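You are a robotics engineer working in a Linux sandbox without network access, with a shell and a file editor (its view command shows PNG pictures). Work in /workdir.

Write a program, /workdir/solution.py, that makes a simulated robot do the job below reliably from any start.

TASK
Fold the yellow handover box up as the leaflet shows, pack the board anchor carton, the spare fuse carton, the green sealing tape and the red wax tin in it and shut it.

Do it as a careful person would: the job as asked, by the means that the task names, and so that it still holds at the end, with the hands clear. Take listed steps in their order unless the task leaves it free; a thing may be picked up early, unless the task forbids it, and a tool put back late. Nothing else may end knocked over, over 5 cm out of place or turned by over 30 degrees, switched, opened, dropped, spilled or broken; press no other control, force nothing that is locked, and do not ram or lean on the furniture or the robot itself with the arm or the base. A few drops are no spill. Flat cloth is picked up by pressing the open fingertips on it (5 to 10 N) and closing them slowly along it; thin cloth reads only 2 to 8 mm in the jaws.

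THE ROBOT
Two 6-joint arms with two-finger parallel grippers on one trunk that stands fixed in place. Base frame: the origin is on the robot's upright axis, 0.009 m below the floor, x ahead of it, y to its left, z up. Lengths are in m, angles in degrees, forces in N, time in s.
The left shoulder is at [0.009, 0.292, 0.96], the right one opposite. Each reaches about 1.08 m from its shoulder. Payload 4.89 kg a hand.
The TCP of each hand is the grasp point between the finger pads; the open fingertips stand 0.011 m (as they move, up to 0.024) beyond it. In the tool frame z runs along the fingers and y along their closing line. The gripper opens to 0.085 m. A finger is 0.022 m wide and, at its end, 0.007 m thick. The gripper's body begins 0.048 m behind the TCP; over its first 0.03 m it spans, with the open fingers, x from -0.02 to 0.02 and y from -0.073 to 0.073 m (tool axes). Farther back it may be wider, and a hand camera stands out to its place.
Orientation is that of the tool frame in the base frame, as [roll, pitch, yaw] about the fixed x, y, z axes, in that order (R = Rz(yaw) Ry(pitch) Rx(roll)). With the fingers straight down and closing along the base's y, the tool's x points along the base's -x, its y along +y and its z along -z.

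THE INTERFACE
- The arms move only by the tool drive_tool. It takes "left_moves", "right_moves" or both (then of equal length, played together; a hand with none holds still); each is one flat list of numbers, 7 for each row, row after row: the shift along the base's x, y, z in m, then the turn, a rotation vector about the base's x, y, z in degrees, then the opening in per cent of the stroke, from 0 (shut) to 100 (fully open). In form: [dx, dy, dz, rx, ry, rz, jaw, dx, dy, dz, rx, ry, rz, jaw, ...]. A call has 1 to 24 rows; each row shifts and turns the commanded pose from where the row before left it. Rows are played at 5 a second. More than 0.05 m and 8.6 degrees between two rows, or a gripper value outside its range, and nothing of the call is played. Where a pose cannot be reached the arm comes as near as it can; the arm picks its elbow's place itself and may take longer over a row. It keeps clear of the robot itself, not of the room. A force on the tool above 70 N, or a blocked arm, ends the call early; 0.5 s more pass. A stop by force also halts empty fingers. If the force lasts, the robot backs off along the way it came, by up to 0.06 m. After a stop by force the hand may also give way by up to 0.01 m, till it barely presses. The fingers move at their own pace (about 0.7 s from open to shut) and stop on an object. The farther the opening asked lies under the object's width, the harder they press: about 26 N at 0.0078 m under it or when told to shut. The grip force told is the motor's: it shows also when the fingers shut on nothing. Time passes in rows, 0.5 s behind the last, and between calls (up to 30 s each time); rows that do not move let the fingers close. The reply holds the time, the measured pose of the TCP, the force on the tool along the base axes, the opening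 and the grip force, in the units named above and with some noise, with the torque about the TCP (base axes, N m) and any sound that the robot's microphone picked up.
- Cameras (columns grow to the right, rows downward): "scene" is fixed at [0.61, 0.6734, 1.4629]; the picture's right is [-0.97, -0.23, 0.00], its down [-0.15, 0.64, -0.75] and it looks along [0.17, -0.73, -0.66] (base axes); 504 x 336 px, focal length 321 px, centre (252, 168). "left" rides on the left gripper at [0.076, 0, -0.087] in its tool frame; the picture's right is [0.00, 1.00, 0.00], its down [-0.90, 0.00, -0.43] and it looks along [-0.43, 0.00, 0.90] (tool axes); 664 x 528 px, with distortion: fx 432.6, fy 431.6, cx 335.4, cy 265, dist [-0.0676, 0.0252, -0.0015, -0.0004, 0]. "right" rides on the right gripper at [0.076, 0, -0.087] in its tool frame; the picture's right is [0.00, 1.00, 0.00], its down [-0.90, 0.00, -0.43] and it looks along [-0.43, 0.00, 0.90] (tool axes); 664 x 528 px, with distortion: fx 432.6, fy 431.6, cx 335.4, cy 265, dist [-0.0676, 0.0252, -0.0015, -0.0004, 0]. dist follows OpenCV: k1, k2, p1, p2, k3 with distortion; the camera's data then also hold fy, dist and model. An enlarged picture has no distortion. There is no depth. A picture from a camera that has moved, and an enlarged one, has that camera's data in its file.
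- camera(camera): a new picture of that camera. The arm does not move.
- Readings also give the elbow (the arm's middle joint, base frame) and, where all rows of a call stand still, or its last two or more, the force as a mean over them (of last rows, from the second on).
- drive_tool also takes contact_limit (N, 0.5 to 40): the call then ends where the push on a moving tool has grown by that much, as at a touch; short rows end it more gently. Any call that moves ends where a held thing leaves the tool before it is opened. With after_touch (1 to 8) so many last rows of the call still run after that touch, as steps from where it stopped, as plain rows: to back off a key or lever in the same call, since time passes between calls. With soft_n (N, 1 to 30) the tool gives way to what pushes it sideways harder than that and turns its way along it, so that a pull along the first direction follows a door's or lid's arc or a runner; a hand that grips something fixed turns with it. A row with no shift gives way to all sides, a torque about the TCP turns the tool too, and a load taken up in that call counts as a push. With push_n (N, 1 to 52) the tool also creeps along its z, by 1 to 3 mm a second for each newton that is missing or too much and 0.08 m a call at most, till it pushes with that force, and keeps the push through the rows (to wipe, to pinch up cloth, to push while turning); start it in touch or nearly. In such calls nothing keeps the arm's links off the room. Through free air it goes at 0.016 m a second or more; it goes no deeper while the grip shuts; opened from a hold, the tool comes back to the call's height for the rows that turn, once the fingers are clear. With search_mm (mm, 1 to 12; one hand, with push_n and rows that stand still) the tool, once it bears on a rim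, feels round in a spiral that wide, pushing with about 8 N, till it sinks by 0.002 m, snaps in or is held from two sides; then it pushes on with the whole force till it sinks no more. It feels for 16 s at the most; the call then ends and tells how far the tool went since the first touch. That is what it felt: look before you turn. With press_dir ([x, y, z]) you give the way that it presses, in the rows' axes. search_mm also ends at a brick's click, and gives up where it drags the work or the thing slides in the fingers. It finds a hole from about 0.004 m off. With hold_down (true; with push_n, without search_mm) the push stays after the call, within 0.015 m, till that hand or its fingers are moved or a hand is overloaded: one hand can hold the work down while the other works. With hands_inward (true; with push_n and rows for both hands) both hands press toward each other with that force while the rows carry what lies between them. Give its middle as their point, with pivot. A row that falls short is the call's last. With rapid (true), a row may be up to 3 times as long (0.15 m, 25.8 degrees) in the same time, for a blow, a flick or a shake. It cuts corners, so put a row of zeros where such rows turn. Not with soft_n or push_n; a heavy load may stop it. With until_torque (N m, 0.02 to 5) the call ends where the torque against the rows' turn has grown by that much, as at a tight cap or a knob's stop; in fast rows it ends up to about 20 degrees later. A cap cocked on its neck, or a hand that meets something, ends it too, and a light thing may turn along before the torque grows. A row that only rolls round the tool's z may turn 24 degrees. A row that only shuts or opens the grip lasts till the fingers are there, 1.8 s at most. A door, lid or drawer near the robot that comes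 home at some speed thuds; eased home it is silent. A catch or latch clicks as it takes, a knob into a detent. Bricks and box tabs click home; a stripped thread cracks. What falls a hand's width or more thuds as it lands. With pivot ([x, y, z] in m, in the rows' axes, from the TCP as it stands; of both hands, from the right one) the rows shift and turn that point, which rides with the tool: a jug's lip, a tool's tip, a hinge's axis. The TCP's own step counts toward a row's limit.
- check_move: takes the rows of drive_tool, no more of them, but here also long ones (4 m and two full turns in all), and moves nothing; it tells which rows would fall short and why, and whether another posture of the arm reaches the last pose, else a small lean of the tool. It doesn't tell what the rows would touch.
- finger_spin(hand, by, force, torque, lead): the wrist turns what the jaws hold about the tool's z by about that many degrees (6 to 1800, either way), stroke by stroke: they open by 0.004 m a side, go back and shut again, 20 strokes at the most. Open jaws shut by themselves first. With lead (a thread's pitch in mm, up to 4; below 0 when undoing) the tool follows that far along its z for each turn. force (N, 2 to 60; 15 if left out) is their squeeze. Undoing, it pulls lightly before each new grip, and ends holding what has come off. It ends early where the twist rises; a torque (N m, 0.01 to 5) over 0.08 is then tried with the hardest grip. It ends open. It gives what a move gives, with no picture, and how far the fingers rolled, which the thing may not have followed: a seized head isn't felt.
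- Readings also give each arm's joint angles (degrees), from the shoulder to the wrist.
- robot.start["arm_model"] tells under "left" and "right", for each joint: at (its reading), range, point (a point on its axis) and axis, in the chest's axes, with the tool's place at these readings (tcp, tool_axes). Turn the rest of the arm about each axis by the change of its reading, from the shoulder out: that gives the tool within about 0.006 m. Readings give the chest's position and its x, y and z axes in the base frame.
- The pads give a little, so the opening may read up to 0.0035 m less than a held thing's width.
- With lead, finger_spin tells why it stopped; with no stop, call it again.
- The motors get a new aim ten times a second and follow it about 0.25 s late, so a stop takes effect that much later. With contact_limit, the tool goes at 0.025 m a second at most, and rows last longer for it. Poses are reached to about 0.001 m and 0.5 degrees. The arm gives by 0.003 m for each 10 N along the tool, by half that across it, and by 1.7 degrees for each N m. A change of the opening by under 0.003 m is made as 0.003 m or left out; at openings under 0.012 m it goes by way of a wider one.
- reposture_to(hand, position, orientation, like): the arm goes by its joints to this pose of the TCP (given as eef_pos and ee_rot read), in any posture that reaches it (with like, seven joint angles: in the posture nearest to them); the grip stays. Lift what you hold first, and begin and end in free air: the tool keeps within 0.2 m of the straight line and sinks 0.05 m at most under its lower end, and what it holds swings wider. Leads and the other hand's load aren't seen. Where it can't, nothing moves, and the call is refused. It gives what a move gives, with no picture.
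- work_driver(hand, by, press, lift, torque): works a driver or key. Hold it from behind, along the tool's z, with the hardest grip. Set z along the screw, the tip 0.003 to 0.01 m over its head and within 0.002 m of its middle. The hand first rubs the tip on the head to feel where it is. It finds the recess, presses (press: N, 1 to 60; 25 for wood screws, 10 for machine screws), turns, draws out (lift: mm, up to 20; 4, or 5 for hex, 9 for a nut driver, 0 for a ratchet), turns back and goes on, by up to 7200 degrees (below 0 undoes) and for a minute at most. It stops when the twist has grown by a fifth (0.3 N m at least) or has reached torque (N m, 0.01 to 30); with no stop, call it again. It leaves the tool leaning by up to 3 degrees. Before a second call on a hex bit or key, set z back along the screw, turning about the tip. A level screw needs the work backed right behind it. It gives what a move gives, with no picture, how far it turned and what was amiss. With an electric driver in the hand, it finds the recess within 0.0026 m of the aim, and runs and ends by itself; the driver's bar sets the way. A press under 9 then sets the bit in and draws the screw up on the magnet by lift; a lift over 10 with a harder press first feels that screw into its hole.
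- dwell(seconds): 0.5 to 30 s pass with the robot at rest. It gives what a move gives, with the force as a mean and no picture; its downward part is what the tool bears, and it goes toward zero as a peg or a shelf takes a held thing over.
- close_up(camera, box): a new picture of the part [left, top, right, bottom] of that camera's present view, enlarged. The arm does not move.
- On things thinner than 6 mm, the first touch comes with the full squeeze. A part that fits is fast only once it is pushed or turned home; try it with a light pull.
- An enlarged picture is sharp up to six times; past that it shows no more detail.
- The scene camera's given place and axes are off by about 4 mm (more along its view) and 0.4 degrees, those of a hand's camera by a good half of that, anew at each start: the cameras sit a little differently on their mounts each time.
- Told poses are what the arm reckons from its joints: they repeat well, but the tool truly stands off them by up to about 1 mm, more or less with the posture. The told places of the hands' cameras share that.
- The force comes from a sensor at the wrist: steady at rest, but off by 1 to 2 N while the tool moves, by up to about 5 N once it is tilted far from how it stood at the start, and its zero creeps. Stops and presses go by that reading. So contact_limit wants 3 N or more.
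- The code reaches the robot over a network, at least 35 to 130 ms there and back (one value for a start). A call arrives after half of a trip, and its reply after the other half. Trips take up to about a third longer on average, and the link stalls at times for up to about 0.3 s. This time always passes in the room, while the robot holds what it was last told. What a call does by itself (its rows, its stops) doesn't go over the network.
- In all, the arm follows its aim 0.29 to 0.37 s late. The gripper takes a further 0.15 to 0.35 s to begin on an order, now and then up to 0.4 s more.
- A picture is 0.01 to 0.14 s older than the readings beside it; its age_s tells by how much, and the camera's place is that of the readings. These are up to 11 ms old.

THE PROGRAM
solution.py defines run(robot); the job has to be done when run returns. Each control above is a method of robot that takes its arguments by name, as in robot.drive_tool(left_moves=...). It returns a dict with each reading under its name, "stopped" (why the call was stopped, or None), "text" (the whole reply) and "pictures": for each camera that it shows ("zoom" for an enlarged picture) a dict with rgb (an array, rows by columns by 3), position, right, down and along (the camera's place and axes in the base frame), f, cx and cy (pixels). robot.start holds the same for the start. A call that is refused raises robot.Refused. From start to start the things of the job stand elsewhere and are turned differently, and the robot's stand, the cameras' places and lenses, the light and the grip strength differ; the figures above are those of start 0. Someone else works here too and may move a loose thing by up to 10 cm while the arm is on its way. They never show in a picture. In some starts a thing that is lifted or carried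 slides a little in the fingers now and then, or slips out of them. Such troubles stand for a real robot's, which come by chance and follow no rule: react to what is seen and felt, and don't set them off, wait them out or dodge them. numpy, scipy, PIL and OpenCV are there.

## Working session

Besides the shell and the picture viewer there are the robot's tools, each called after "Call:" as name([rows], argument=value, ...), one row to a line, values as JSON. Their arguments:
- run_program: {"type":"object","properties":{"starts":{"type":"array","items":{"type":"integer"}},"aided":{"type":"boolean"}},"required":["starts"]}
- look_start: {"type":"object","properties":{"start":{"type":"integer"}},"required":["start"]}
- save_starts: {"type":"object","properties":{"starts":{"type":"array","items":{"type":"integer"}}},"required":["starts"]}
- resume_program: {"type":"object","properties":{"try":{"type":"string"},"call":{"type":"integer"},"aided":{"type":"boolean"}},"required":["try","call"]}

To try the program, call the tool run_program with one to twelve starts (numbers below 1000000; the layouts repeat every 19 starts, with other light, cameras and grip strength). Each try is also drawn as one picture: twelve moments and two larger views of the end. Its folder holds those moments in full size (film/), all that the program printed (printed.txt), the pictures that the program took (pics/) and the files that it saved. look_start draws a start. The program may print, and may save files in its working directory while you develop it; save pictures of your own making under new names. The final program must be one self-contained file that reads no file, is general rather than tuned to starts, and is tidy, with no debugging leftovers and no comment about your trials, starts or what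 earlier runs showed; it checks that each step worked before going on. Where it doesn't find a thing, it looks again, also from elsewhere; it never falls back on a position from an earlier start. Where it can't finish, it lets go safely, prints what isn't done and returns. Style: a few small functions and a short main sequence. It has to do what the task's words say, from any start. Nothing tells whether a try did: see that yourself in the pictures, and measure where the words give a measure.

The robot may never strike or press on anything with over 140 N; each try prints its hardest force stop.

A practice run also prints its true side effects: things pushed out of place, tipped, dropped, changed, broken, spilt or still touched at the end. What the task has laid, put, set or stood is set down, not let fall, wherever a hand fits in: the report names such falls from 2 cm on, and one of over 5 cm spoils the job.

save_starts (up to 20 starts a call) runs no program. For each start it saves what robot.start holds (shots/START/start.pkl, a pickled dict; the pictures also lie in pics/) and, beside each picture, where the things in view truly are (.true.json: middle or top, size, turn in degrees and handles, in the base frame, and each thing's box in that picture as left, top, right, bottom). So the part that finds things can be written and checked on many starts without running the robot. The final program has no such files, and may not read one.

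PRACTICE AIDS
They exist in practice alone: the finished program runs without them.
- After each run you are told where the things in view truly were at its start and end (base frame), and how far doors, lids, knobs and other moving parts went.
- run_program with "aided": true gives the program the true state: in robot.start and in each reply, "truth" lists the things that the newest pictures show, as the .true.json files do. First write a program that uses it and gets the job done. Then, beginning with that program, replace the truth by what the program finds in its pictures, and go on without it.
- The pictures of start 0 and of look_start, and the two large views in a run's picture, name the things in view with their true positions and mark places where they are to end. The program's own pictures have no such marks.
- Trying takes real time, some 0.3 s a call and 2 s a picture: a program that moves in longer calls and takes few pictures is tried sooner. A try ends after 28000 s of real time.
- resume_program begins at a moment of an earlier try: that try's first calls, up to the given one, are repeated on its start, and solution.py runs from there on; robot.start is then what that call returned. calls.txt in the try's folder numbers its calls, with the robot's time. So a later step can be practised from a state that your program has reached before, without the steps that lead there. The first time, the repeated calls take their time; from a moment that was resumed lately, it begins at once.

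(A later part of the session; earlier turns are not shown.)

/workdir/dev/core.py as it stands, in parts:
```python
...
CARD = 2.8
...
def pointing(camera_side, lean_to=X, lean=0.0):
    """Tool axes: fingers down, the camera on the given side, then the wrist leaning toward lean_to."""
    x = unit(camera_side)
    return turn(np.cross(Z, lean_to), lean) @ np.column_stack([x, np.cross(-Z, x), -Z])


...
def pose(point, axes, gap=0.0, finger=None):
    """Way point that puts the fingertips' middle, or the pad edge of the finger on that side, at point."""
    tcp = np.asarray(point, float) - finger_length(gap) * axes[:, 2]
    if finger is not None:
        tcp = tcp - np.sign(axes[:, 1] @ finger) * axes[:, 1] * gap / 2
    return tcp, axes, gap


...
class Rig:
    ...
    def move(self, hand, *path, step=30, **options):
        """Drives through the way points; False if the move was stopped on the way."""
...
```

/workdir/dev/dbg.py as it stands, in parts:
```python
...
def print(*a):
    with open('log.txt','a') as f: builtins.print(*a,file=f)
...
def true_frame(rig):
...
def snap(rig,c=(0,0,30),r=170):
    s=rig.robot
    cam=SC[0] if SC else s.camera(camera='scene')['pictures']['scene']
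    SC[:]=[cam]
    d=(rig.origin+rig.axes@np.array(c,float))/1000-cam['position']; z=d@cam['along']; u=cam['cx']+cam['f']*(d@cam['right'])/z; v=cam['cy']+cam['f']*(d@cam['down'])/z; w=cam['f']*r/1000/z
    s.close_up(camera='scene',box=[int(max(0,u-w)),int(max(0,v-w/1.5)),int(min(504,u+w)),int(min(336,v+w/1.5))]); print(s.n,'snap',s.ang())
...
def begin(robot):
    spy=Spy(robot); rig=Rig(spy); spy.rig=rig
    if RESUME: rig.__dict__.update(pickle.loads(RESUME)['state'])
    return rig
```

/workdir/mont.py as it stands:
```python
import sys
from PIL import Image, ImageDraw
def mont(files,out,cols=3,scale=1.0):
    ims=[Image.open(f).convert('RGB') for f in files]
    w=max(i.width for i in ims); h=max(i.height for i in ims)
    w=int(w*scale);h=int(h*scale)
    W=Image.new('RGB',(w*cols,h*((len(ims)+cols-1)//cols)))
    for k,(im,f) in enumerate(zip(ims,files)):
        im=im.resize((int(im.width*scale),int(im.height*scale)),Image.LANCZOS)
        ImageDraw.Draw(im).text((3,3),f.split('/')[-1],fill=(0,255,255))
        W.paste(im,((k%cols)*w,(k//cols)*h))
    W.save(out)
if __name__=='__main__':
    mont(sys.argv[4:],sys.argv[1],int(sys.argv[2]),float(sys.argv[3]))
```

Call:
run_program(starts=[7], aided=true)

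```text
start 7: the program crashed; ended at 42 s after 25 calls; force stops 0; side effects: spares is still touched; picture: runs/013_start7/film.png
truly, at the start (base frame, m): yellow handover box middle [0.736, 0.188, 0.739], turned 10.0 degrees; board anchor carton middle [0.86, -0.182, 0.76], turned -172.0 degrees; yellow handover box inside top [0.735, 0.189, 0.741], turned 10.0 degrees; spare fuse carton middle [0.942, -0.078, 0.76], turned -166.0 degrees; green sealing tape middle [0.844, -0.097, 0.759], turned -169.0 degrees; red wax tin middle [0.958, -0.163, 0.76], turned -169.0 degrees; yellow handover box lid middle [0.695, 0.426, 0.739], turned to 0.0 degrees (shut 90.0, open 0.0); yellow handover box back wall middle [0.715, 0.309, 0.739], turned to -0.0 degrees (shut 90.0, open 0.0); yellow handover box left lid wing middle [0.588, 0.411, 0.739], turned to 0.0 degrees (shut 90.0, open 0.0); yellow handover box left back ear middle [0.599, 0.289, 0.739], turned to 0.0 degrees (shut 90.0, open 0.0); yellow handover box right lid wing middle [0.801, 0.447, 0.739], turned to 0.0 degrees (shut 90.0, open 0.0); yellow handover box lid flap middle [0.676, 0.537, 0.739], turned to 0.0 degrees (shut 90.0, open 0.0); yellow handover box right back ear middle [0.831, 0.328, 0.739], turned to 0.0 degrees (shut 90.0, open 0.0); yellow handover box left front ear middle [0.64, 0.047, 0.739], turned to -0.0 degrees (shut 90.0, open 0.0); yellow handover box left side middle [0.619, 0.168, 0.739], turned to 0.0 degrees (shut 90.0, open 0.0); yellow handover box inner wall middle [0.766, 0.008, 0.739], turned to -0.0 degrees (shut 90.0, open 0.0)
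truly, at the end (base frame, m): yellow handover box middle [0.749, 0.189, 0.739], turned 10.0 degrees; board anchor carton middle [0.86, -0.182, 0.76], turned -172.0 degrees; yellow handover box inside top [0.749, 0.191, 0.741], turned 10.0 degrees; spare fuse carton middle [0.942, -0.078, 0.76], turned -166.0 degrees; green sealing tape middle [0.844, -0.097, 0.759], turned -169.0 degrees; red wax tin middle [0.958, -0.163, 0.76], turned -169.0 degrees; yellow handover box left side middle [0.632, 0.169, 0.739], turned to 0.0 degrees (shut 90.0, open 0.0); yellow handover box front wall middle [0.77, 0.068, 0.739], turned to 0.0 degrees (shut 90.0, open 0.0); yellow handover box left back ear middle [0.612, 0.29, 0.739], turned to 0.0 degrees (shut 90.0, open 0.0); yellow handover box wall top middle [0.775, 0.038, 0.739], turned to -0.0 degrees (shut 90.0, open 0.0); yellow handover box inner wall middle [0.78, 0.009, 0.739], turned to -0.0 degrees (shut 90.0, open 0.0); yellow handover box left front ear middle [0.653, 0.049, 0.739], turned to 0.0 degrees (shut 90.0, open 0.0); yellow handover box back wall middle [0.728, 0.311, 0.739], turned to -0.0 degrees (shut 90.0, open 0.0); yellow handover box right front ear middle [0.886, 0.089, 0.739], turned to 0.0 degrees (shut 90.0, open 0.0); yellow handover box right side middle [0.865, 0.209, 0.739], turned to 0.0 degrees (shut 90.0, open 0.0); yellow handover box left lid wing middle [0.601, 0.412, 0.739], turned to 0.0 degrees (shut 90.0, open 0.0)
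truly, parts that move: yellow handover box lid turns from 90 (shut) to 0 (open) degrees: 0 at the start, 0 to 0 on the way, 0 at the end; yellow handover box back wall turns from 90 (shut) to 0 (open) degrees: -0 at the start, -0 to -0 on the way, -0 at the end; yellow handover box left lid wing turns from 90 (shut) to 0 (open) degrees: 0 at the start, 0 to 0 on the way, 0 at the end; yellow handover box left back ear turns from 90 (shut) to 0 (open) degrees: 0 at the start, 0 to 0 on the way, 0 at the end; yellow handover box right lid wing turns from 90 (shut) to 0 (open) degrees: 0 at the start, 0 to 0 on the way, 0 at the end; yellow handover box lid flap turns from 90 (shut) to 0 (open) degrees: 0 at the start, 0 to 0 on the way, 0 at the end; yellow handover box right back ear turns from 90 (shut) to 0 (open) degrees: 0 at the start, 0 to 0 on the way, 0 at the end; yellow handover box left front ear turns from 90 (shut) to 0 (open) degrees: -0 at the start, -0 to -0 on the way, 0 at the end
Traceback (most recent call last):
  File "solution.py", line 255, in run
    fold_panel(rig,'left',Y,(s*HALF_X,45),s*X,52,135); snap(rig)
    ~~~~~~~~~~^^^^^^^^^^^^^^^^^^^^^^^^^^^^^^^^^^^^^^^
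  File "solution.py", line 176, in fold_panel
    pry_up(rig, hand, axes, hinge, out, width)
    ~~~~~~^^^^^^^^^^^^^^^^^^^^^^^^^^^^^^^^^^^^
  File "solution.py", line 155, in pry_up
    raise Failed("a panel could not be lifted")
<run_path>.Failed: a panel could not be lifted
```

```bash
cd /workdir; ./lg
```

```text
3 snap | -0,0,1 y0.0 t0 
4 R -0,-50,16 g0 F -2.0,-1.1,2.6 | -0,0,1 y0.0 t0  
5 R -0,-50,10 g0 F -2.0,0.1,4.3 | -0,0,1 y0.0 t0  stopped in row 5 (right hand): touch
6 R -0,-50,10 g0 F -6.6,-2.3,16.9 | -0,0,1 y0.0 t0  
7 R -0,-51,9 g0 F -7.7,-2.4,30.0 | -0,0,1 y0.0 t0  
8 R 0,-51,9 g0 F -6.5,-1.0,38.1 | -0,0,1 y0.0 t0  
9 R -0,-50,9 g0 F -2.8,0.2,41.0 | -0,0,1 y0.0 t0  
10 R -0,-51,9 g0 F 0.3,-0.2,41.1 | -0,0,1 y0.0 t0  
11 L -108,45,10 g85 F -0.2,0.3,0.7 | -0,0,1 y0.0 t0  
12 L -108,45,4 g85 F -0.4,0.7,3.0 | -0,0,1 y0.0 t0  stopped in row 9 (left hand): touch
13 L -96,46,4 g85 F -0.9,-0.3,0.5 | 5,-1,1 y-1.0 t0  stopped in row 10 (left hand): touch
14 L -92,45,4 g85 F -0.7,1.6,4.3 | 9,-1,1 y-1.0 t0  
15 L -92,44,10 g85 F -0.1,0.5,-0.2 | 9,-1,1 y-1.0 t0  
16 L -109,44,9 g85 F 0.5,-0.5,1.3 | 9,-0,1 y-1.0 t0  
17 L -109,44,5 g85 F 0.4,0.4,0.9 | 9,-0,1 y-1.0 t0  stopped in row 8 (left hand): touch
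18 L -94,44,4 g85 F -1.8,-0.1,4.2 | 9,-0,1 y-1.0 t0  
19 L -89,44,4 g85 F -2.4,1.3,4.6 | 12,-1,1 y0.0 t0  
20 L -88,44,10 g85 F -0.3,-0.4,0.5 | 13,-1,1 y0.0 t0  
21 L -109,44,9 g85 F -0.1,0.0,0.4 | 13,-1,1 y0.0 t0  
22 L -109,44,5 g85 F 0.3,-0.2,0.7 | 13,-1,1 y0.0 t0  stopped in row 7 (left hand): touch
23 L -101,44,5 g85 F -0.4,-0.1,0.7 | 13,-1,1 y0.0 t0  stopped in row 7 (left hand): touch
24 L -96,45,4 g85 F -1.2,-0.1,2.5 | 13,-1,1 y0.0 t0  
25 L -95,45,11 g85 F -0.1,0.2,0.4 | 13,-1,1 y0.0 t0  
```

```bash
cd /workdir; python3 mont.py tmp/m.png 2 1 runs/013_start7/film/0[36]_*.png; python3 -c "
from PIL import Image
a=Image.open('tmp/m.png'); b=Image.open('runs/013_start7/film.png').crop((640,600,1280,1000))
a.paste(b,(0,0)); a.save('tmp/m.png')"
```

```text
(no output)
```

View /workdir/tmp/m.png

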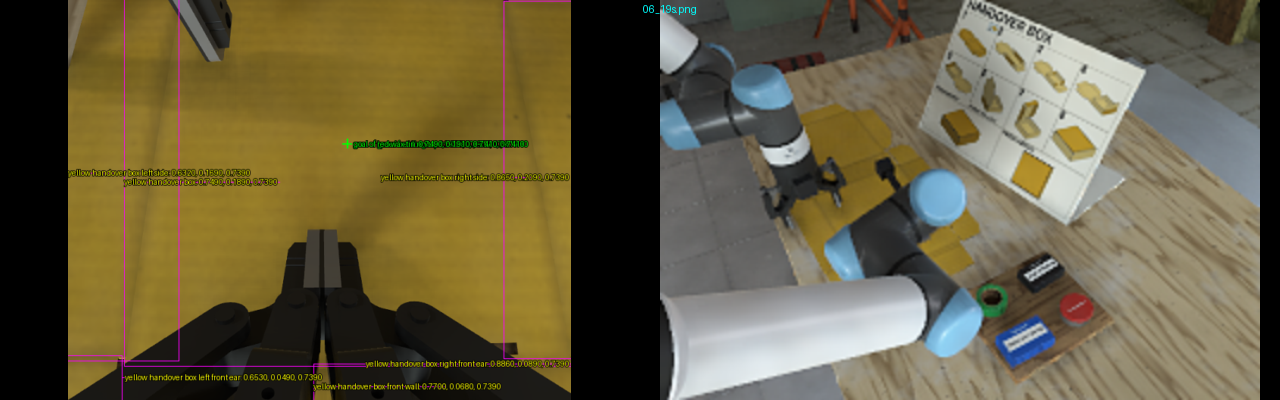

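```bash
cd /workdir && ls && cat dev/core.py && cat dev/fold.py && cat dev/dbg.py && cat dev/x1.py && cat mk.py
```

```text
__pycache__
dev
geo.py
lg
mk.py
mk.sh
mont.py
pics
runs
shots
solution.py
start0
tmp
import numpy as np
import cv2
from scipy.spatial.transform import Rotation

X, Y, Z = np.eye(3)
CARD = 2.8
HALF_X, HALF_Y = 91.5, 96.5
EAR_Y = 93.2


def unit(v):
    return np.asarray(v, float) / np.linalg.norm(v)


def sin(deg):
    return np.sin(np.radians(deg))


def cos(deg):
    return np.cos(np.radians(deg))


def turn(axis, deg):
    return Rotation.from_rotvec(unit(axis) * deg, degrees=True).as_matrix()


def pointing(camera_side, lean_to=X, lean=0.0):
    """Tool axes: fingers down, the camera on the given side, then the wrist leaning toward lean_to."""
    x = unit(camera_side)
    return turn(np.cross(Z, lean_to), lean) @ np.column_stack([x, np.cross(-Z, x), -Z])


def finger_length(gap):
    return np.interp(gap, [0, 8, 21, 32, 43, 54, 64, 75, 85], [24.3, 24.6, 24.3, 23.6, 22.4, 20.6, 18.3, 15.1, 11.3])


def pose(point, axes, gap=0.0, finger=None):
    """Way point that puts the fingertips' middle, or the pad edge of the finger on that side, at point."""
    tcp = np.asarray(point, float) - finger_length(gap) * axes[:, 2]
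    if finger is not None:
        tcp = tcp - np.sign(axes[:, 1] @ finger) * axes[:, 1] * gap / 2
    return tcp, axes, gap


class Failed(Exception):
    pass


class Rig:
    """The two hands, driven in millimetres in a movable work frame."""

    def __init__(self, robot):
        self.robot = robot
        self.origin, self.axes = np.zeros(3), np.eye(3)
        self.reading = robot.dwell(seconds=0.5)
        self.aim = {hand: self.measured(hand) for hand in ("left", "right")}
        self.heard = ""

    def measured(self, hand):
        axes = Rotation.from_euler("xyz", self.reading[hand + "_ee_rot"], degrees=True).as_matrix()
        return np.array(self.reading[hand + "_eef_pos"]) * 1000, axes, min(85, self.gap(hand))

    def gap(self, hand):
        return self.reading[hand + "_opening"] * 1000

    def force(self, hand):
        return self.axes.T @ self.reading[hand + "_contact_force"]

    def local(self, way_point):
        tcp, axes, gap = way_point
        return self.axes.T @ (tcp - self.origin), self.axes.T @ axes, gap

    def tip(self, hand, finger=None):
        tcp, axes, gap = self.local(self.measured(hand))
        return tcp - pose((0, 0, 0), axes, gap, finger)[0]

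    def shifted(self, hand, by=(0, 0, 0), gap=None):
        tcp, axes, old_gap = self.local(self.aim[hand])
        return tcp + by, axes, old_gap if gap is None else gap

    def rows(self, hand, path, step):
        rows, aims = [], []
        p0, r0, g0 = self.aim[hand]
        for tcp, axes, gap in path:
            p1, r1 = self.origin + self.axes @ tcp, self.axes @ axes
            spin = Rotation.from_matrix(r1 @ r0.T).as_rotvec(degrees=True)
            n = int(max(np.linalg.norm(p1 - p0) / step, np.linalg.norm(spin) / 8)) + 1
            for i in range(1, n + 1):
                g = g0 + (gap - g0) * i / n
                rows.append([*(p1 - p0) / n / 1000, *spin / n, np.clip(g / 0.85, 0, 100)])
                aims.append((p0 + (p1 - p0) * i / n, Rotation.from_rotvec(spin * i / n, degrees=True).as_matrix() @ r0, g))
            p0, r0, g0 = p1, r1, gap
        return rows, aims

    def move(self, hand, *path, step=30, **options):
        """Drives through the way points; False if the move was stopped on the way."""
        rows, aims = self.rows(hand, path, step)
        for i in range(0, len(rows), 24):
            moves = np.ravel(rows[i:i + 24]).tolist()
            self.reading = self.robot.drive_tool(**{hand + "_moves": moves}, **options)
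            self.aim[hand] = aims[i:i + 24][-1]
            if self.reading["stopped"]:
                self.aim[hand] = (*self.measured(hand)[:2], self.aim[hand][2])
                return False
        return True

def hold_down(rig, hand, point, lean_to, lean=40, force=38):
    """Presses the shut fingers on the card at point."""
    axes = pointing(-np.asarray(lean_to), lean_to, lean)
    spot = np.array([*point, CARD + 11 * sin(lean)])
    rig.move(hand, pose(spot + 90 * Z, axes), pose(spot + 6 * Z, axes))
    free = rig.force(hand)
    if rig.move(hand, pose(spot - 8 * Z, axes), step=2, contact_limit=4):
        raise Failed("the card is not under the holding hand")
    for share in (0.4, 0.8, 1, 1, 1):
        excess = rig.force(hand) - free - share * force * Z
        rig.move(hand, rig.shifted(hand, excess * (0.3, 0.3, 0.5)), step=4)


def let_go(rig, hand, away):
    rig.move(hand, rig.shifted(hand, 20 * Z), step=8)
    rig.move(hand, rig.shifted(hand, 90 * Z), rig.shifted(hand, 90 * Z + away))


def swing(hinge, out, radius, angle, behind=0.0):
    """The point of a panel that is folded up by angle about its hinge; behind is the way off its outer side."""
    return hinge + radius * (cos(angle) * out + sin(angle) * Z) + behind * (sin(angle) * out - cos(angle) * Z)


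def pry_up(rig, hand, axes, hinge, out, width, to=60, press=10):
    """Lifts a flat panel by pressing one pad against its edge and going along the edge's arc."""
    def at(radius, angle=0, up=0.0):
        return pose(swing(hinge, out, radius, angle) + (up - CARD / 2) * Z, axes, 85, out)

    for attempt in range(3):
        rig.move(hand, at(width + 7, up=70), at(width + 7, up=5))
        free = rig.force(hand)
        rig.move(hand, at(width + 7, up=-3), step=1, contact_limit=3)
        level = rig.tip(hand, out)[2] - 0.7
        rig.move(hand, at(width - 8, up=level), step=1.5, contact_limit=6)
        radius = (rig.tip(hand, out) - hinge) @ out - press * 0.45
        rig.move(hand, at(radius, up=level))
        for angle in range(10, to + 1, 10):
            rig.move(hand, at(radius, angle - 5, level), at(radius, angle, level), step=3)
            pressure = (rig.force(hand) - free) @ (cos(angle) * out + sin(angle) * Z)
            if np.linalg.norm(rig.force(hand) - free) < 1.8:
                break
            radius -= np.clip((press - pressure) * 0.25, -1.5, 1.5)
        else:
            rig.move(hand, at(width + 10, to), step=4)
            return
        press += 2
    raise Failed("a panel could not be lifted")


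def bend_over(rig, hand, axes, hinge, out, width, to):
    """Pushes a half raised panel over to that angle and lets it spring back slowly."""
    def at(angle):
        if angle < 95:
            point = swing(hinge, out, width, angle, CARD / 2) + 12 * axes[:, 2]
        else:
            point = swing(hinge, out, width - 12, angle, CARD / 2)
        return pose(point, axes, 85, out)

    outside = hinge + (width + 8) * out
    rig.move(hand, pose(outside + width * Z, axes, 85, out), pose(outside + 4 * Z, axes, 85, out))
    rig.move(hand, *[at(a) for a in np.linspace(20, to, 20)], step=12)
    rig.move(hand, *[at(a) for a in np.linspace(to, 45, 12)], pose(outside + 75 * Z, axes, 85, out))


def fold_panel(rig, hand, camera_side, hinge, out, width, to):
    axes = pointing(camera_side, out, 6)
    hinge = np.array([*hinge, CARD / 2])
    pry_up(rig, hand, axes, hinge, out, width)
    bend_over(rig, hand, axes, hinge, out, width, to)


def fold_ear(rig, hand, side, end, lean, squeeze):
    """Sweeps an ear round its hinge with one finger, then pinches it against its side wall."""
    axes = pointing(-end * Y, end * Y, lean)

    def at(inward, beyond, gap, z=16):
        return pose((side * (HALF_X - inward), end * (EAR_Y + beyond), z), axes, gap, -side * X)

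    rig.move(hand, at(-48, 28, 0, 90), at(-48, 28, 0))
    rig.move(hand, at(20, 28, 0), at(25, 25, 70), step=10)
    rig.move(hand, at(32, 10, 70, 22), at(32, -5, 70, 22), step=8)
    rig.move(hand, at(26, -32, 64, 20), step=8)
    for gap in (40, 25, 15, squeeze):
        rig.move(hand, at(gap / 2 + 2, -32, gap, 20), at(gap / 2 + 2, -32, gap, 20), step=4)
    rig.move(hand, at(26, -32, 64, 20), at(32, 0, 70, 22), at(30, 25, 70, 22), step=10)
    rig.move(hand, at(30, 25, 70, 90))

# ---- development aids ----
import builtins, pickle, os
def print(*a):
    with open('log.txt','a') as f: builtins.print(*a,file=f)
def _f(v,n=0): return ','.join('%.*f'%(n,x) for x in v)
class Spy:
    def __init__(s,robot):
        s._r=robot; s.start=robot.start; s.Refused=robot.Refused; s.n=CALL0; s.truth={}; s.fresh=set(); s.rig=None; s.note(robot.start); s.quiet=False
    def note(s,r):
        if r.get('truth'):
            s.fresh=set()
            for t in r['truth']:
                k=t['name'].replace('yellow handover box','').strip() or 'box'; s.truth[k]=t; s.fresh.add(k)
    def ang(s):
        b=s.truth.get('box'); g=s.rig
        if not b or g is None: return ''
        q=g.axes.T@(np.array(b['centre'])*1000-g.origin); yaw=b['yaw']-np.degrees(np.arctan2(g.axes[1,0],g.axes[0,0]))
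        return '| %s y%.1f t%d '%(_f(q),yaw,b['tilt'])+' '.join(''.join(w[0] for w in k.split())+'=%.0f'%t['now'] for k,t in sorted(s.truth.items()) if 'now' in t and abs(t['now'])>0.5 and k in s.fresh)
    def __getattr__(s,name):
        fn=getattr(s._r,name)
        def call(**kw):
            r=fn(**kw); s.n+=1; s.note(r); g=s.rig
            if name=='drive_tool' and g is not None:
                extra=[l for l in r['text'].split('\n') if not l.startswith(('left_','right_','chest','time_s','left joints','right joints'))]
                extra=' | '.join(extra).replace('the force on the tool changed by as much as was asked; the commanded pose now lies on the row\'s line, as far along as the tool got','touch')[:260]
                g.reading=r
                for h in ('left','right'):
                    if h+'_moves' in kw and (extra or not s.quiet):
                        print(s.n,h[0].upper(),_f(g.tip(h)),'g%.0f'%g.gap(h),'F',_f(g.force(h),1),s.ang(),extra)
            return r
        return call
def true_frame(rig):
    s=rig.robot; b=s.truth['box']; c=np.array(b['centre'])*1000; yaw=b['yaw']
    A=[];B=[]
    for k,q in (('left side',(-91.5,0)),('right side',(91.5,0)),('back wall',(0,96.5)),('front wall',(0,-96.5))):
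        if k in s.fresh: A.append(q);B.append(np.array(s.truth[k]['pivot'][:2])*1000)
    A=np.array(A+[(0,0)]);B=np.array(B+[c[:2]])
    rig.axes=turn(Z,yaw); xy=(B-A@rig.axes[:2,:2].T).mean(0)
    z=rig.origin[2] or (b['foot_top_z'][0]*1000+b['foot_top_z'][1]*1000-2.8+c[2]-1.4)/3
    rig.origin=np.array([*xy,z])
def snap(rig,c=(0,0,30),r=170):
    s=rig.robot
    cam=SC[0] if SC else s.camera(camera='scene')['pictures']['scene']
    SC[:]=[cam]
    d=(rig.origin+rig.axes@np.array(c,float))/1000-cam['position']; z=d@cam['along']; u=cam['cx']+cam['f']*(d@cam['right'])/z; v=cam['cy']+cam['f']*(d@cam['down'])/z; w=cam['f']*r/1000/z
    s.close_up(camera='scene',box=[int(max(0,u-w)),int(max(0,v-w/1.5)),int(min(504,u+w)),int(min(336,v+w/1.5))]); print(s.n,'snap',s.ang())
SC=[]
def checkpoint(rig,name):
    pickle.dump(dict(n=rig.robot.n,state={k:v for k,v in rig.__dict__.items() if k not in('robot','reading')}),open('cp_%s.pkl'%name,'wb')); print('== checkpoint',name,rig.robot.n)
def begin(robot):
    spy=Spy(robot); rig=Rig(spy); spy.rig=rig
    if RESUME: rig.__dict__.update(pickle.loads(RESUME)['state'])
    return rig
def run(robot):
    rig=begin(robot); true_frame(rig); snap(rig)
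    hold_down(rig,'right',(0,-50),-Y)
    for s in (-1,1):
        fold_panel(rig,'left',Y,(s*HALF_X,45),s*X,52,135); snap(rig)
    checkpoint(rig,'sides')
    for s in (1,-1):
        true_frame(rig); snap(rig,(s*90,100,30),80)
        fold_ear(rig,'left',s,1,30,6); snap(rig)
    checkpoint(rig,'backears')
#!/usr/bin/env python3
"""mk.py [runNNN:checkpoint] files... -> solution.py"""
import sys,glob,pickle,py_compile
a=sys.argv[1:]; head='RESUME=None; CALL0=0\n'
if ':' in a[0]:
    r,c=a.pop(0).split(':'); d=glob.glob('/workdir/runs/%s_*'%r)[0]; b=open(d+'/cp_%s.pkl'%c,'rb').read(); n=pickle.loads(b)['n']
    head='RESUME=%r; CALL0=%d\n'%(b,n); print('resume',d.split('/')[-1],n)
open('/workdir/solution.py','w').write(head+''.join(open('/workdir/dev/%s.py'%f).read()+'\n' for f in a))
py_compile.compile('/workdir/solution.py',doraise=True)
```

```bash
cd /workdir && cat dev/e8.py && cat dev/lib.py && ls runs && ./lg | tail -60
```

```text
def run(robot):
    d=Dev(robot); c,B=d.truebox(); B=rot(Z,9.7); c=np.array([0.7356,0.1877,c[2]]); d.B=(c,B)
    W=lambda *p: c+B@np.array(p)/1000
    def tip(p,R,j=0): return (W(*p)-0.0243*R[:,2],R,j)
    def pad(p,R,sg): return (W(*p)-0.0113*R[:,2]-sg*0.0425*R[:,1],R,100)
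    RR=B@frame([0.0,0.9,-1],Y)
    RL=B@rot(Y,-6)@frame(-Z,X)
    y=40
    d.go(left=pad((-165,y,60),RL,-1),right=tip((-30,-50,60),RR))
    d.go(left=pad((-150,y,2),RL,-1),right=tip((-30,-50,10),RR),log=True)
    d.go(right=tip((-35,-50,-14),RR),step=0.003,log=True)
    d.cam('right')
    for x in np.arange(-144,-125,1.5):
        d.go(left=pad((x,y,-0.5),RL,-1)); d.show('left',x)
        if (B.T@d.force('left'))[0]<-8: break
    r=-x-91.5
    for a in (5,10,15,20,25,30,35,40,45,50,55,60,70,80):
        s,co=np.sin(np.radians(a)),np.cos(np.radians(a))
        d.go(left=pad((-91.5-r*co,y,r*s-0.5),RL,-1),step=0.002)
        F=B.T@d.force('left')-[0,0,0.4]; q=np.radians(d.truth['left side']['now'])
        Fr=-F[0]*np.cos(q)+F[2]*np.sin(q); Ft=-F[0]*np.sin(q)-F[2]*np.cos(q)
        d.show('left','%d r%.1f Fr%.1f Ft%.1f'%(a,r,Fr,Ft))
        if np.hypot(Fr,Ft)<1.5: break
        r-=np.clip((9-Fr)*0.3,-2,2)
    d.cam('right')
    d.go(left=pad((-165,y,80),RL,-1),step=0.01,log=True)
    if d.truth['left side']['now']<10: return
    RL=B@frame([0.7,-0.2,-1],Y)
    for A in (60,90,110,130,150,165):
        a0=d.truth['left side']['now']
        d.go(left=tip((-175,y,80),RL)); d.go(left=tip((-175,y,10),RL))
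        path=[]
        for a in np.arange(25,A+1,5):
            s,co=np.sin(np.radians(a)),np.cos(np.radians(a)); n=np.array([s,0,co]); Rb=B.T@RL
            sup=11*abs(n@Rb[:,0])+5*abs(n@Rb[:,1])+1.4
            path.append(tip(np.array([-91.5-42*co,y,1.4+42*s])-sup*n,RL))
        d.go(left=path,step=0.01); d.show('left',A)
        d.go(left=path[::-1][1:14]+[tip((-175,y,60),RL)],step=0.02); d.cam('right'); d.angles('rest')
    d.dwell(20); d.angles('rest')
import numpy as np, pickle, time, cv2
from scipy.spatial.transform import Rotation as Rot

def unit(v):
    v=np.asarray(v,float); return v/np.linalg.norm(v)
def frame(z,y):
    z=unit(z); y=np.asarray(y,float); y=unit(y-z*(y@z)); return np.column_stack([np.cross(y,z),y,z])
def rot(axis,deg): return Rot.from_rotvec(unit(axis)*np.radians(deg)).as_matrix()
X,Y,Z=np.eye(3)
class Dev:
    def __init__(s,robot):
        s.robot=robot; s.r=robot.start; s.cmd={}; s.jaw={}; s.truth={}
        if 'left_eef_pos' not in s.r: s.r=robot.dwell(seconds=0.5)
        for h in ('left','right'):
            s.cmd[h]=s.pose(h); s.jaw[h]=min(100,max(0,s.r[h+'_opening']/0.085*100))
        s.note(robot.start); s.n=0
    def note(s,r):
        if r.get('truth'): s.fresh={t['name'].replace('yellow handover box','').strip() for t in r['truth']}
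        for t in r.get('truth') or []: s.truth[t['name'].replace('yellow handover box','').strip() or 'box']=t
    def pose(s,h): return np.array(s.r[h+'_eef_pos']),Rot.from_euler('xyz',s.r[h+'_ee_rot'],degrees=True).as_matrix()
    def force(s,h): return np.array(s.r[h+'_contact_force'])
    def go(s,step=0.04,turn=8.0,log=False,**kw):
        """kw left/right: list of (p,R,jaw) waypoints"""
        paths={h:kw.pop(h) for h in ('left','right') if h in kw}
        paths={h:([p] if isinstance(p,tuple) else p) for h,p in paths.items() if p is not None}
        rows={h:[] for h in paths}; cur={h:(s.cmd[h][0],s.cmd[h][1],s.jaw[h]) for h in paths}; ends={h:[] for h in paths}
        for k in range(max(len(p) for p in paths.values())):
            seg={}; n=1
            for h,p in paths.items():
                p1,R1,j1=p[min(k,len(p)-1)]; p0,R0,j0=cur[h]
                p1=p0 if p1 is None else np.asarray(p1,float); R1=R0 if R1 is None else R1; j1=j0 if j1 is None else j1
                rv=Rot.from_matrix(R1@R0.T).as_rotvec(degrees=True)
                n=max(n,int(np.ceil(np.linalg.norm(p1-p0)/step-1e-6)),int(np.ceil(np.linalg.norm(rv)/turn-1e-6)))
                seg[h]=(p0,R0,j0,p1-p0,rv,j1); cur[h]=(p1,R1,j1)
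            for h,(p0,R0,j0,d,rv,j1) in seg.items():
                for i in range(1,n+1):
                    j=j0+(j1-j0)*i/n
                    rows[h].append([*(d/n),*(rv/n),float(np.clip(j,0,100))]); ends[h].append((p0+d*i/n,Rot.from_rotvec(rv*i/n,degrees=True).as_matrix()@R0,j))
        N=len(next(iter(rows.values())))
        for a in range(0,N,24):
            args={h+'_moves':[float(v) for r in rows[h][a:a+24] for v in r] for h in rows}
            s.r=s.robot.drive_tool(**args,**kw); s.n+=1; s.note(s.r)
            extra=[l for l in s.r['text'].split('\n') if not l.startswith(('left_','right_','chest','time_s','left joints','right joints'))]
            if extra: print('  call',s.n,'>>',' | '.join(extra)[:300])
            for h in rows:
                e=ends[h][min(a+24,N)-1]; s.cmd[h]=e[:2]; s.jaw[h]=e[2]
            if s.r['stopped']:
                for h in rows: s.cmd[h]=s.pose(h)
                break
        if log:
            for h in rows: s.show(h)
        return s.r
    def show(s,h,tag=''):
        p,R=s.pose(h); B=getattr(s,'B',(np.zeros(3),np.eye(3))); f=lambda v,n=1:','.join('%.*f'%(n,x) for x in v)
        print(tag,s.n,h[0],'tip',f(B[1].T@(p+0.0243*R[:,2]-B[0])*1000),'err',f(B[1].T@(p-s.cmd[h][0])*1000),'F',f(B[1].T@s.force(h)),'T',f(B[1].T@np.array(s.r[h+'_wrist_torque']),2),'op',round(s.r[h+'_opening']*1000,1),s.ang())
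    def ang(s):
        b=s.truth.get('box')
        if not b: return ''
        B=getattr(s,'B',(np.zeros(3),np.eye(3))); q=B[1].T@(np.array(b['centre'])-B[0])*1000
        return '| %.0f,%.0f,%.0f y%d t%d '%(*q,b['yaw'],b['tilt'])+' '.join(''.join(w[0] for w in k.split())+'=%d'%t['now'] for k,t in s.truth.items() if 'now' in t and abs(t['now'])>0.5 and k in s.fresh)
    def dwell(s,t=0.5):
        s.r=s.robot.dwell(seconds=t); s.n+=1; s.note(s.r); return s.r
    def cam(s,c):
        r=s.robot.camera(camera=c); s.n+=1; s.note(r); return r['pictures'][c]
    def zoom(s,c,box):
        r=s.robot.close_up(camera=c,box=[int(b) for b in box]); s.n+=1; s.note(r); return r['pictures']['zoom']
    def truebox(s):
        b=s.truth['box']; c=np.array(b['centre']); c[2]-=0.0014
        return c,rot(Z,b['yaw'])
    def angles(s,tag=''): print(tag,s.n,s.ang())
CAM_POS=np.array([0.076,0,-0.087]); CAM_ALONG=unit([-0.43,0,0.903])
def cam_pose(eye,target,right):
    """tool pose that puts the camera at eye, looking at target"""
    C=frame(np.asarray(target,float)-eye,right); T=frame(CAM_ALONG,Y); R=C@T.T
    return np.asarray(eye,float)-R@CAM_POS,R
import builtins
def print(*a):
    with open('log.txt','a') as f: builtins.print(*a,file=f)
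002_start7
003_start7
004_start7
005_start7
006_start7
007_start7
008_start7
009_start7
010_start7
011_start7
012_start7
013_start7
3 snap | -0,0,1 y0.0 t0 
4 R -0,-50,16 g0 F -2.0,-1.1,2.6 | -0,0,1 y0.0 t0  
5 R -0,-50,10 g0 F -2.0,0.1,4.3 | -0,0,1 y0.0 t0  stopped in row 5 (right hand): touch
6 R -0,-50,10 g0 F -6.6,-2.3,16.9 | -0,0,1 y0.0 t0  
7 R -0,-51,9 g0 F -7.7,-2.4,30.0 | -0,0,1 y0.0 t0  
8 R 0,-51,9 g0 F -6.5,-1.0,38.1 | -0,0,1 y0.0 t0  
9 R -0,-50,9 g0 F -2.8,0.2,41.0 | -0,0,1 y0.0 t0  
10 R -0,-51,9 g0 F 0.3,-0.2,41.1 | -0,0,1 y0.0 t0  
11 L -108,45,10 g85 F -0.2,0.3,0.7 | -0,0,1 y0.0 t0  
12 L -108,45,4 g85 F -0.4,0.7,3.0 | -0,0,1 y0.0 t0  stopped in row 9 (left hand): touch
13 L -96,46,4 g85 F -0.9,-0.3,0.5 | 5,-1,1 y-1.0 t0  stopped in row 10 (left hand): touch
14 L -92,45,4 g85 F -0.7,1.6,4.3 | 9,-1,1 y-1.0 t0  
15 L -92,44,10 g85 F -0.1,0.5,-0.2 | 9,-1,1 y-1.0 t0  
16 L -109,44,9 g85 F 0.5,-0.5,1.3 | 9,-0,1 y-1.0 t0  
17 L -109,44,5 g85 F 0.4,0.4,0.9 | 9,-0,1 y-1.0 t0  stopped in row 8 (left hand): touch
18 L -94,44,4 g85 F -1.8,-0.1,4.2 | 9,-0,1 y-1.0 t0  
19 L -89,44,4 g85 F -2.4,1.3,4.6 | 12,-1,1 y0.0 t0  
20 L -88,44,10 g85 F -0.3,-0.4,0.5 | 13,-1,1 y0.0 t0  
21 L -109,44,9 g85 F -0.1,0.0,0.4 | 13,-1,1 y0.0 t0  
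22 L -109,44,5 g85 F 0.3,-0.2,0.7 | 13,-1,1 y0.0 t0  stopped in row 7 (left hand): touch
23 L -101,44,5 g85 F -0.4,-0.1,0.7 | 13,-1,1 y0.0 t0  stopped in row 7 (left hand): touch
24 L -96,45,4 g85 F -1.2,-0.1,2.5 | 13,-1,1 y0.0 t0  
25 L -95,45,11 g85 F -0.1,0.2,0.4 | 13,-1,1 y0.0 t0  
```

```bash
cd /workdir && head -22 runs/011_start7/log.txt; cat runs/012_start7/log.txt | head -16
sed -i "s/_f(g.tip(h)),'g%.0f'/_f(g.tip(h),1),'g%.0f'/" dev/dbg.py
cat > dev/x2.py <<'EOF'
def run(robot):
    rig=begin(robot); true_frame(rig); snap(rig)
    L=pointing(Y,-X,6)
    for name,axes,h in (('A',pointing(-X,-Y,40),4),('C',pointing(Y,-Y,40),7),('B',pointing(-X,-Y,20),2),('D',pointing(Y,-Y,20),4)):
        print('==',name)
        for spot in ((-170,-50,h),(0,-50,h+CARD)):
            spot=np.array(spot,float)
            rig.move('right',pose(spot+60*Z,axes),pose(spot+4*Z,axes))
            for d in (0,-2,-5,-10,-18):
                rig.move('right',pose(spot+d*Z+d*0.25*X,axes),step=3)
            if spot[0]<-100: rig.move('right',pose(spot+60*Z,axes))
        rig.move('left',pose((-160,60,60),L,85,-X),pose((-150,60,0.3),L,85,-X))
        for x in (-142,-139,-136):
            rig.move('left',pose((x,60,-0.3),L,85,-X),step=2)
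        rig.move('left',pose((-160,60,5),L,85,-X),pose((-160,200,150),L,85,-X))
        rig.move('right',pose(spot+60*Z,axes)); snap(rig); true_frame(rig)
EOF
./mk.py core fold dbg x2
```

```text
 2 l tip -107.2,39.9,-6.9 err -0.7,-0.1,-0.4 F -0.2,0.1,0.6 T 0.01,-0.01,0.00 op 85.2 | 0,0,1 y10 t0 
 2 r tip -30.2,-50.5,9.9 err -0.3,-0.4,-0.1 F -2.1,-0.8,2.7 T -0.20,-0.16,-0.20 op 0.0 | 0,0,1 y10 t0 
 3 r tip -30.3,-50.4,5.9 err 4.5,-0.7,19.6 F 0.4,-0.7,39.1 T -0.02,-0.07,-0.28 op 0.0 | 0,0,1 y10 t0 
-144.0 5 l tip -101.2,39.9,-8.3 err -0.7,-0.1,0.7 F 0.3,0.5,2.1 T 0.01,0.01,-0.02 op 85.2 | 0,0,1 y10 t0 
-142.5 6 l tip -100.4,39.8,-8.5 err -1.4,-0.2,0.5 F -2.6,0.8,5.0 T 0.01,0.17,-0.02 op 85.2 | 0,0,1 y10 t0 
-141.0 7 l tip -99.8,39.8,-8.5 err -2.2,-0.1,0.5 F -3.5,-1.0,3.3 T -0.03,0.13,0.03 op 85.2 | 0,0,1 y10 t0 
-139.5 8 l tip -99.6,39.8,-8.7 err -3.4,-0.2,0.3 F -6.8,0.5,3.8 T -0.07,0.24,-0.02 op 85.6 | 0,0,1 y10 t0 
-138.0 9 l tip -99.5,39.9,-8.9 err -4.7,-0.1,0.1 F -10.4,-0.7,5.1 T -0.01,0.33,0.01 op 85.6 | 0,0,1 y10 t0 
5 r46.5 Fr9.3 Ft0.5 10 l tip -99.0,40.1,-6.9 err -4.5,0.1,-1.9 F -9.4,-0.7,0.2 T -0.01,0.14,0.00 op 85.6 | 0,0,1 y10 t0 ls=1
10 r46.6 Fr9.3 Ft1.9 11 l tip -98.8,40.2,-3.7 err -4.8,0.2,-2.8 F -9.5,-1.4,-0.6 T 0.07,0.09,0.01 op 85.6 | 0,0,1 y9 t0 ls=5
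15 r46.7 Fr11.1 Ft3.9 12 l tip -97.6,40.4,0.3 err -4.4,0.4,-2.8 F -11.6,1.1,-1.5 T 0.00,0.02,-0.06 op 85.6 | 0,0,1 y9 t0 ls=9
20 r47.3 Fr8.2 Ft4.5 13 l tip -96.8,40.4,3.8 err -4.3,0.4,-3.4 F -9.1,1.6,-2.0 T 0.03,-0.07,-0.10 op 85.6 | 1,0,1 y9 t0 ls=13
25 r47.1 Fr10.2 Ft5.2 14 l tip -95.5,40.5,7.5 err -4.7,0.5,-3.4 F -11.3,0.6,-1.4 T 0.12,0.02,-0.10 op 85.6 | 1,0,1 y9 t0 ls=18
30 r47.4 Fr8.2 Ft5.3 15 l tip -93.9,40.2,12.3 err -4.7,0.2,-2.4 F -9.7,2.2,-1.2 T 0.06,-0.00,-0.14 op 85.6 | 1,0,1 y9 t0 ls=23
35 r47.2 Fr9.1 Ft5.2 16 l tip -91.5,40.4,16.1 err -4.6,0.4,-2.0 F -10.4,4.3,0.1 T -0.05,0.13,-0.19 op 85.6 | 1,0,1 y9 t0 ls=28
40 r47.2 Fr10.3 Ft4.6 17 l tip -89.6,40.4,19.3 err -5.2,0.3,-2.0 F -11.2,2.9,2.0 T 0.08,0.26,-0.18 op 85.6 | 1,0,1 y9 t0 ls=32
45 r47.6 Fr10.4 Ft5.3 18 l tip -86.6,40.5,23.2 err -4.7,0.4,-1.5 F -11.4,4.5,2.6 T 0.04,0.17,-0.23 op 85.6 | 1,0,1 y9 t0 ls=37
50 r48.0 Fr10.7 Ft4.8 19 l tip -83.8,40.3,26.7 err -4.7,0.3,-1.1 F -11.1,3.4,4.1 T 0.05,0.23,-0.21 op 85.6 | 1,0,1 y9 t0 ls=42
55 r48.5 Fr9.1 Ft5.2 20 l tip -80.4,40.3,29.9 err -4.3,0.3,-0.8 F -10.0,2.2,3.6 T 0.09,0.18,-0.14 op 85.6 | 1,0,1 y9 t0 ls=47
60 r48.6 Fr9.9 Ft4.8 21 l tip -76.7,40.4,33.3 err -4.1,0.4,0.3 F -9.8,3.2,5.4 T 0.07,0.29,-0.18 op 85.6 | 1,0,1 y9 t0 ls=52
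70 r48.8 Fr10.8 Ft4.1 22 l tip -68.4,40.4,38.6 err -3.5,0.4,1.7 F -8.4,2.4,8.3 T 0.06,0.46,-0.16 op 85.6 | 1,0,1 y9 t0 ls=63
80 r49.4 Fr10.8 Ft4.0 23 l tip -59.2,40.3,42.0 err -2.3,0.3,2.4 F -6.8,1.2,9.7 T 0.11,0.50,-0.12 op 85.6 | 1,0,1 y9 t0 ls=74
3 snap | -0,0,1 y0.0 t0 
4 R -0,-50,16 g0 F -1.8,-1.0,2.6 | -0,0,1 y0.0 t0  
5 R -0,-50,10 g0 F -2.2,-0.0,4.3 | -0,0,1 y0.0 t0  stopped in row 6 (right hand): touch
6 R -1,-51,10 g0 F -13.1,-3.7,32.9 | -0,0,1 y0.0 t0  
7 L -109,45,10 g85 F 0.1,0.1,0.8 | -0,0,1 y0.0 t0  
8 L -108,44,4 g85 F -1.0,0.9,3.1 | -0,0,1 y0.0 t0  stopped in row 9 (left hand): touch
9 L -101,45,4 g85 F -0.1,-0.1,1.1 | 2,-0,1 y0.0 t0  stopped in row 7 (left hand): touch
10 L -97,45,4 g85 F -2.0,0.2,3.4 | 4,0,1 y0.0 t0  
11 L -96,45,11 g85 F -0.3,0.2,0.3 | 5,0,1 y0.0 t0  
12 L -109,45,9 g85 F -0.2,0.1,0.2 | 5,0,1 y0.0 t0  
13 L -108,45,5 g85 F 0.4,-0.2,1.3 | 5,0,1 y0.0 t0  stopped in row 7 (left hand): touch
14 L -104,45,5 g85 F -0.3,-0.0,0.8 | 5,0,1 y0.0 t0  stopped in row 5 (left hand): touch
15 L -99,45,4 g85 F -1.1,0.1,3.9 | 5,0,1 y0.0 t0  
16 L -97,45,12 g85 F -0.0,-0.2,0.6 | 5,0,1 y0.0 t0  
17 L -109,45,9 g85 F 0.2,-0.4,0.9 | 5,0,1 y0.0 t0  
18 L -109,45,5 g85 F 0.4,-0.1,1.4 | 5,0,1 y0.0 t0  stopped in row 7 (left hand): touch
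```

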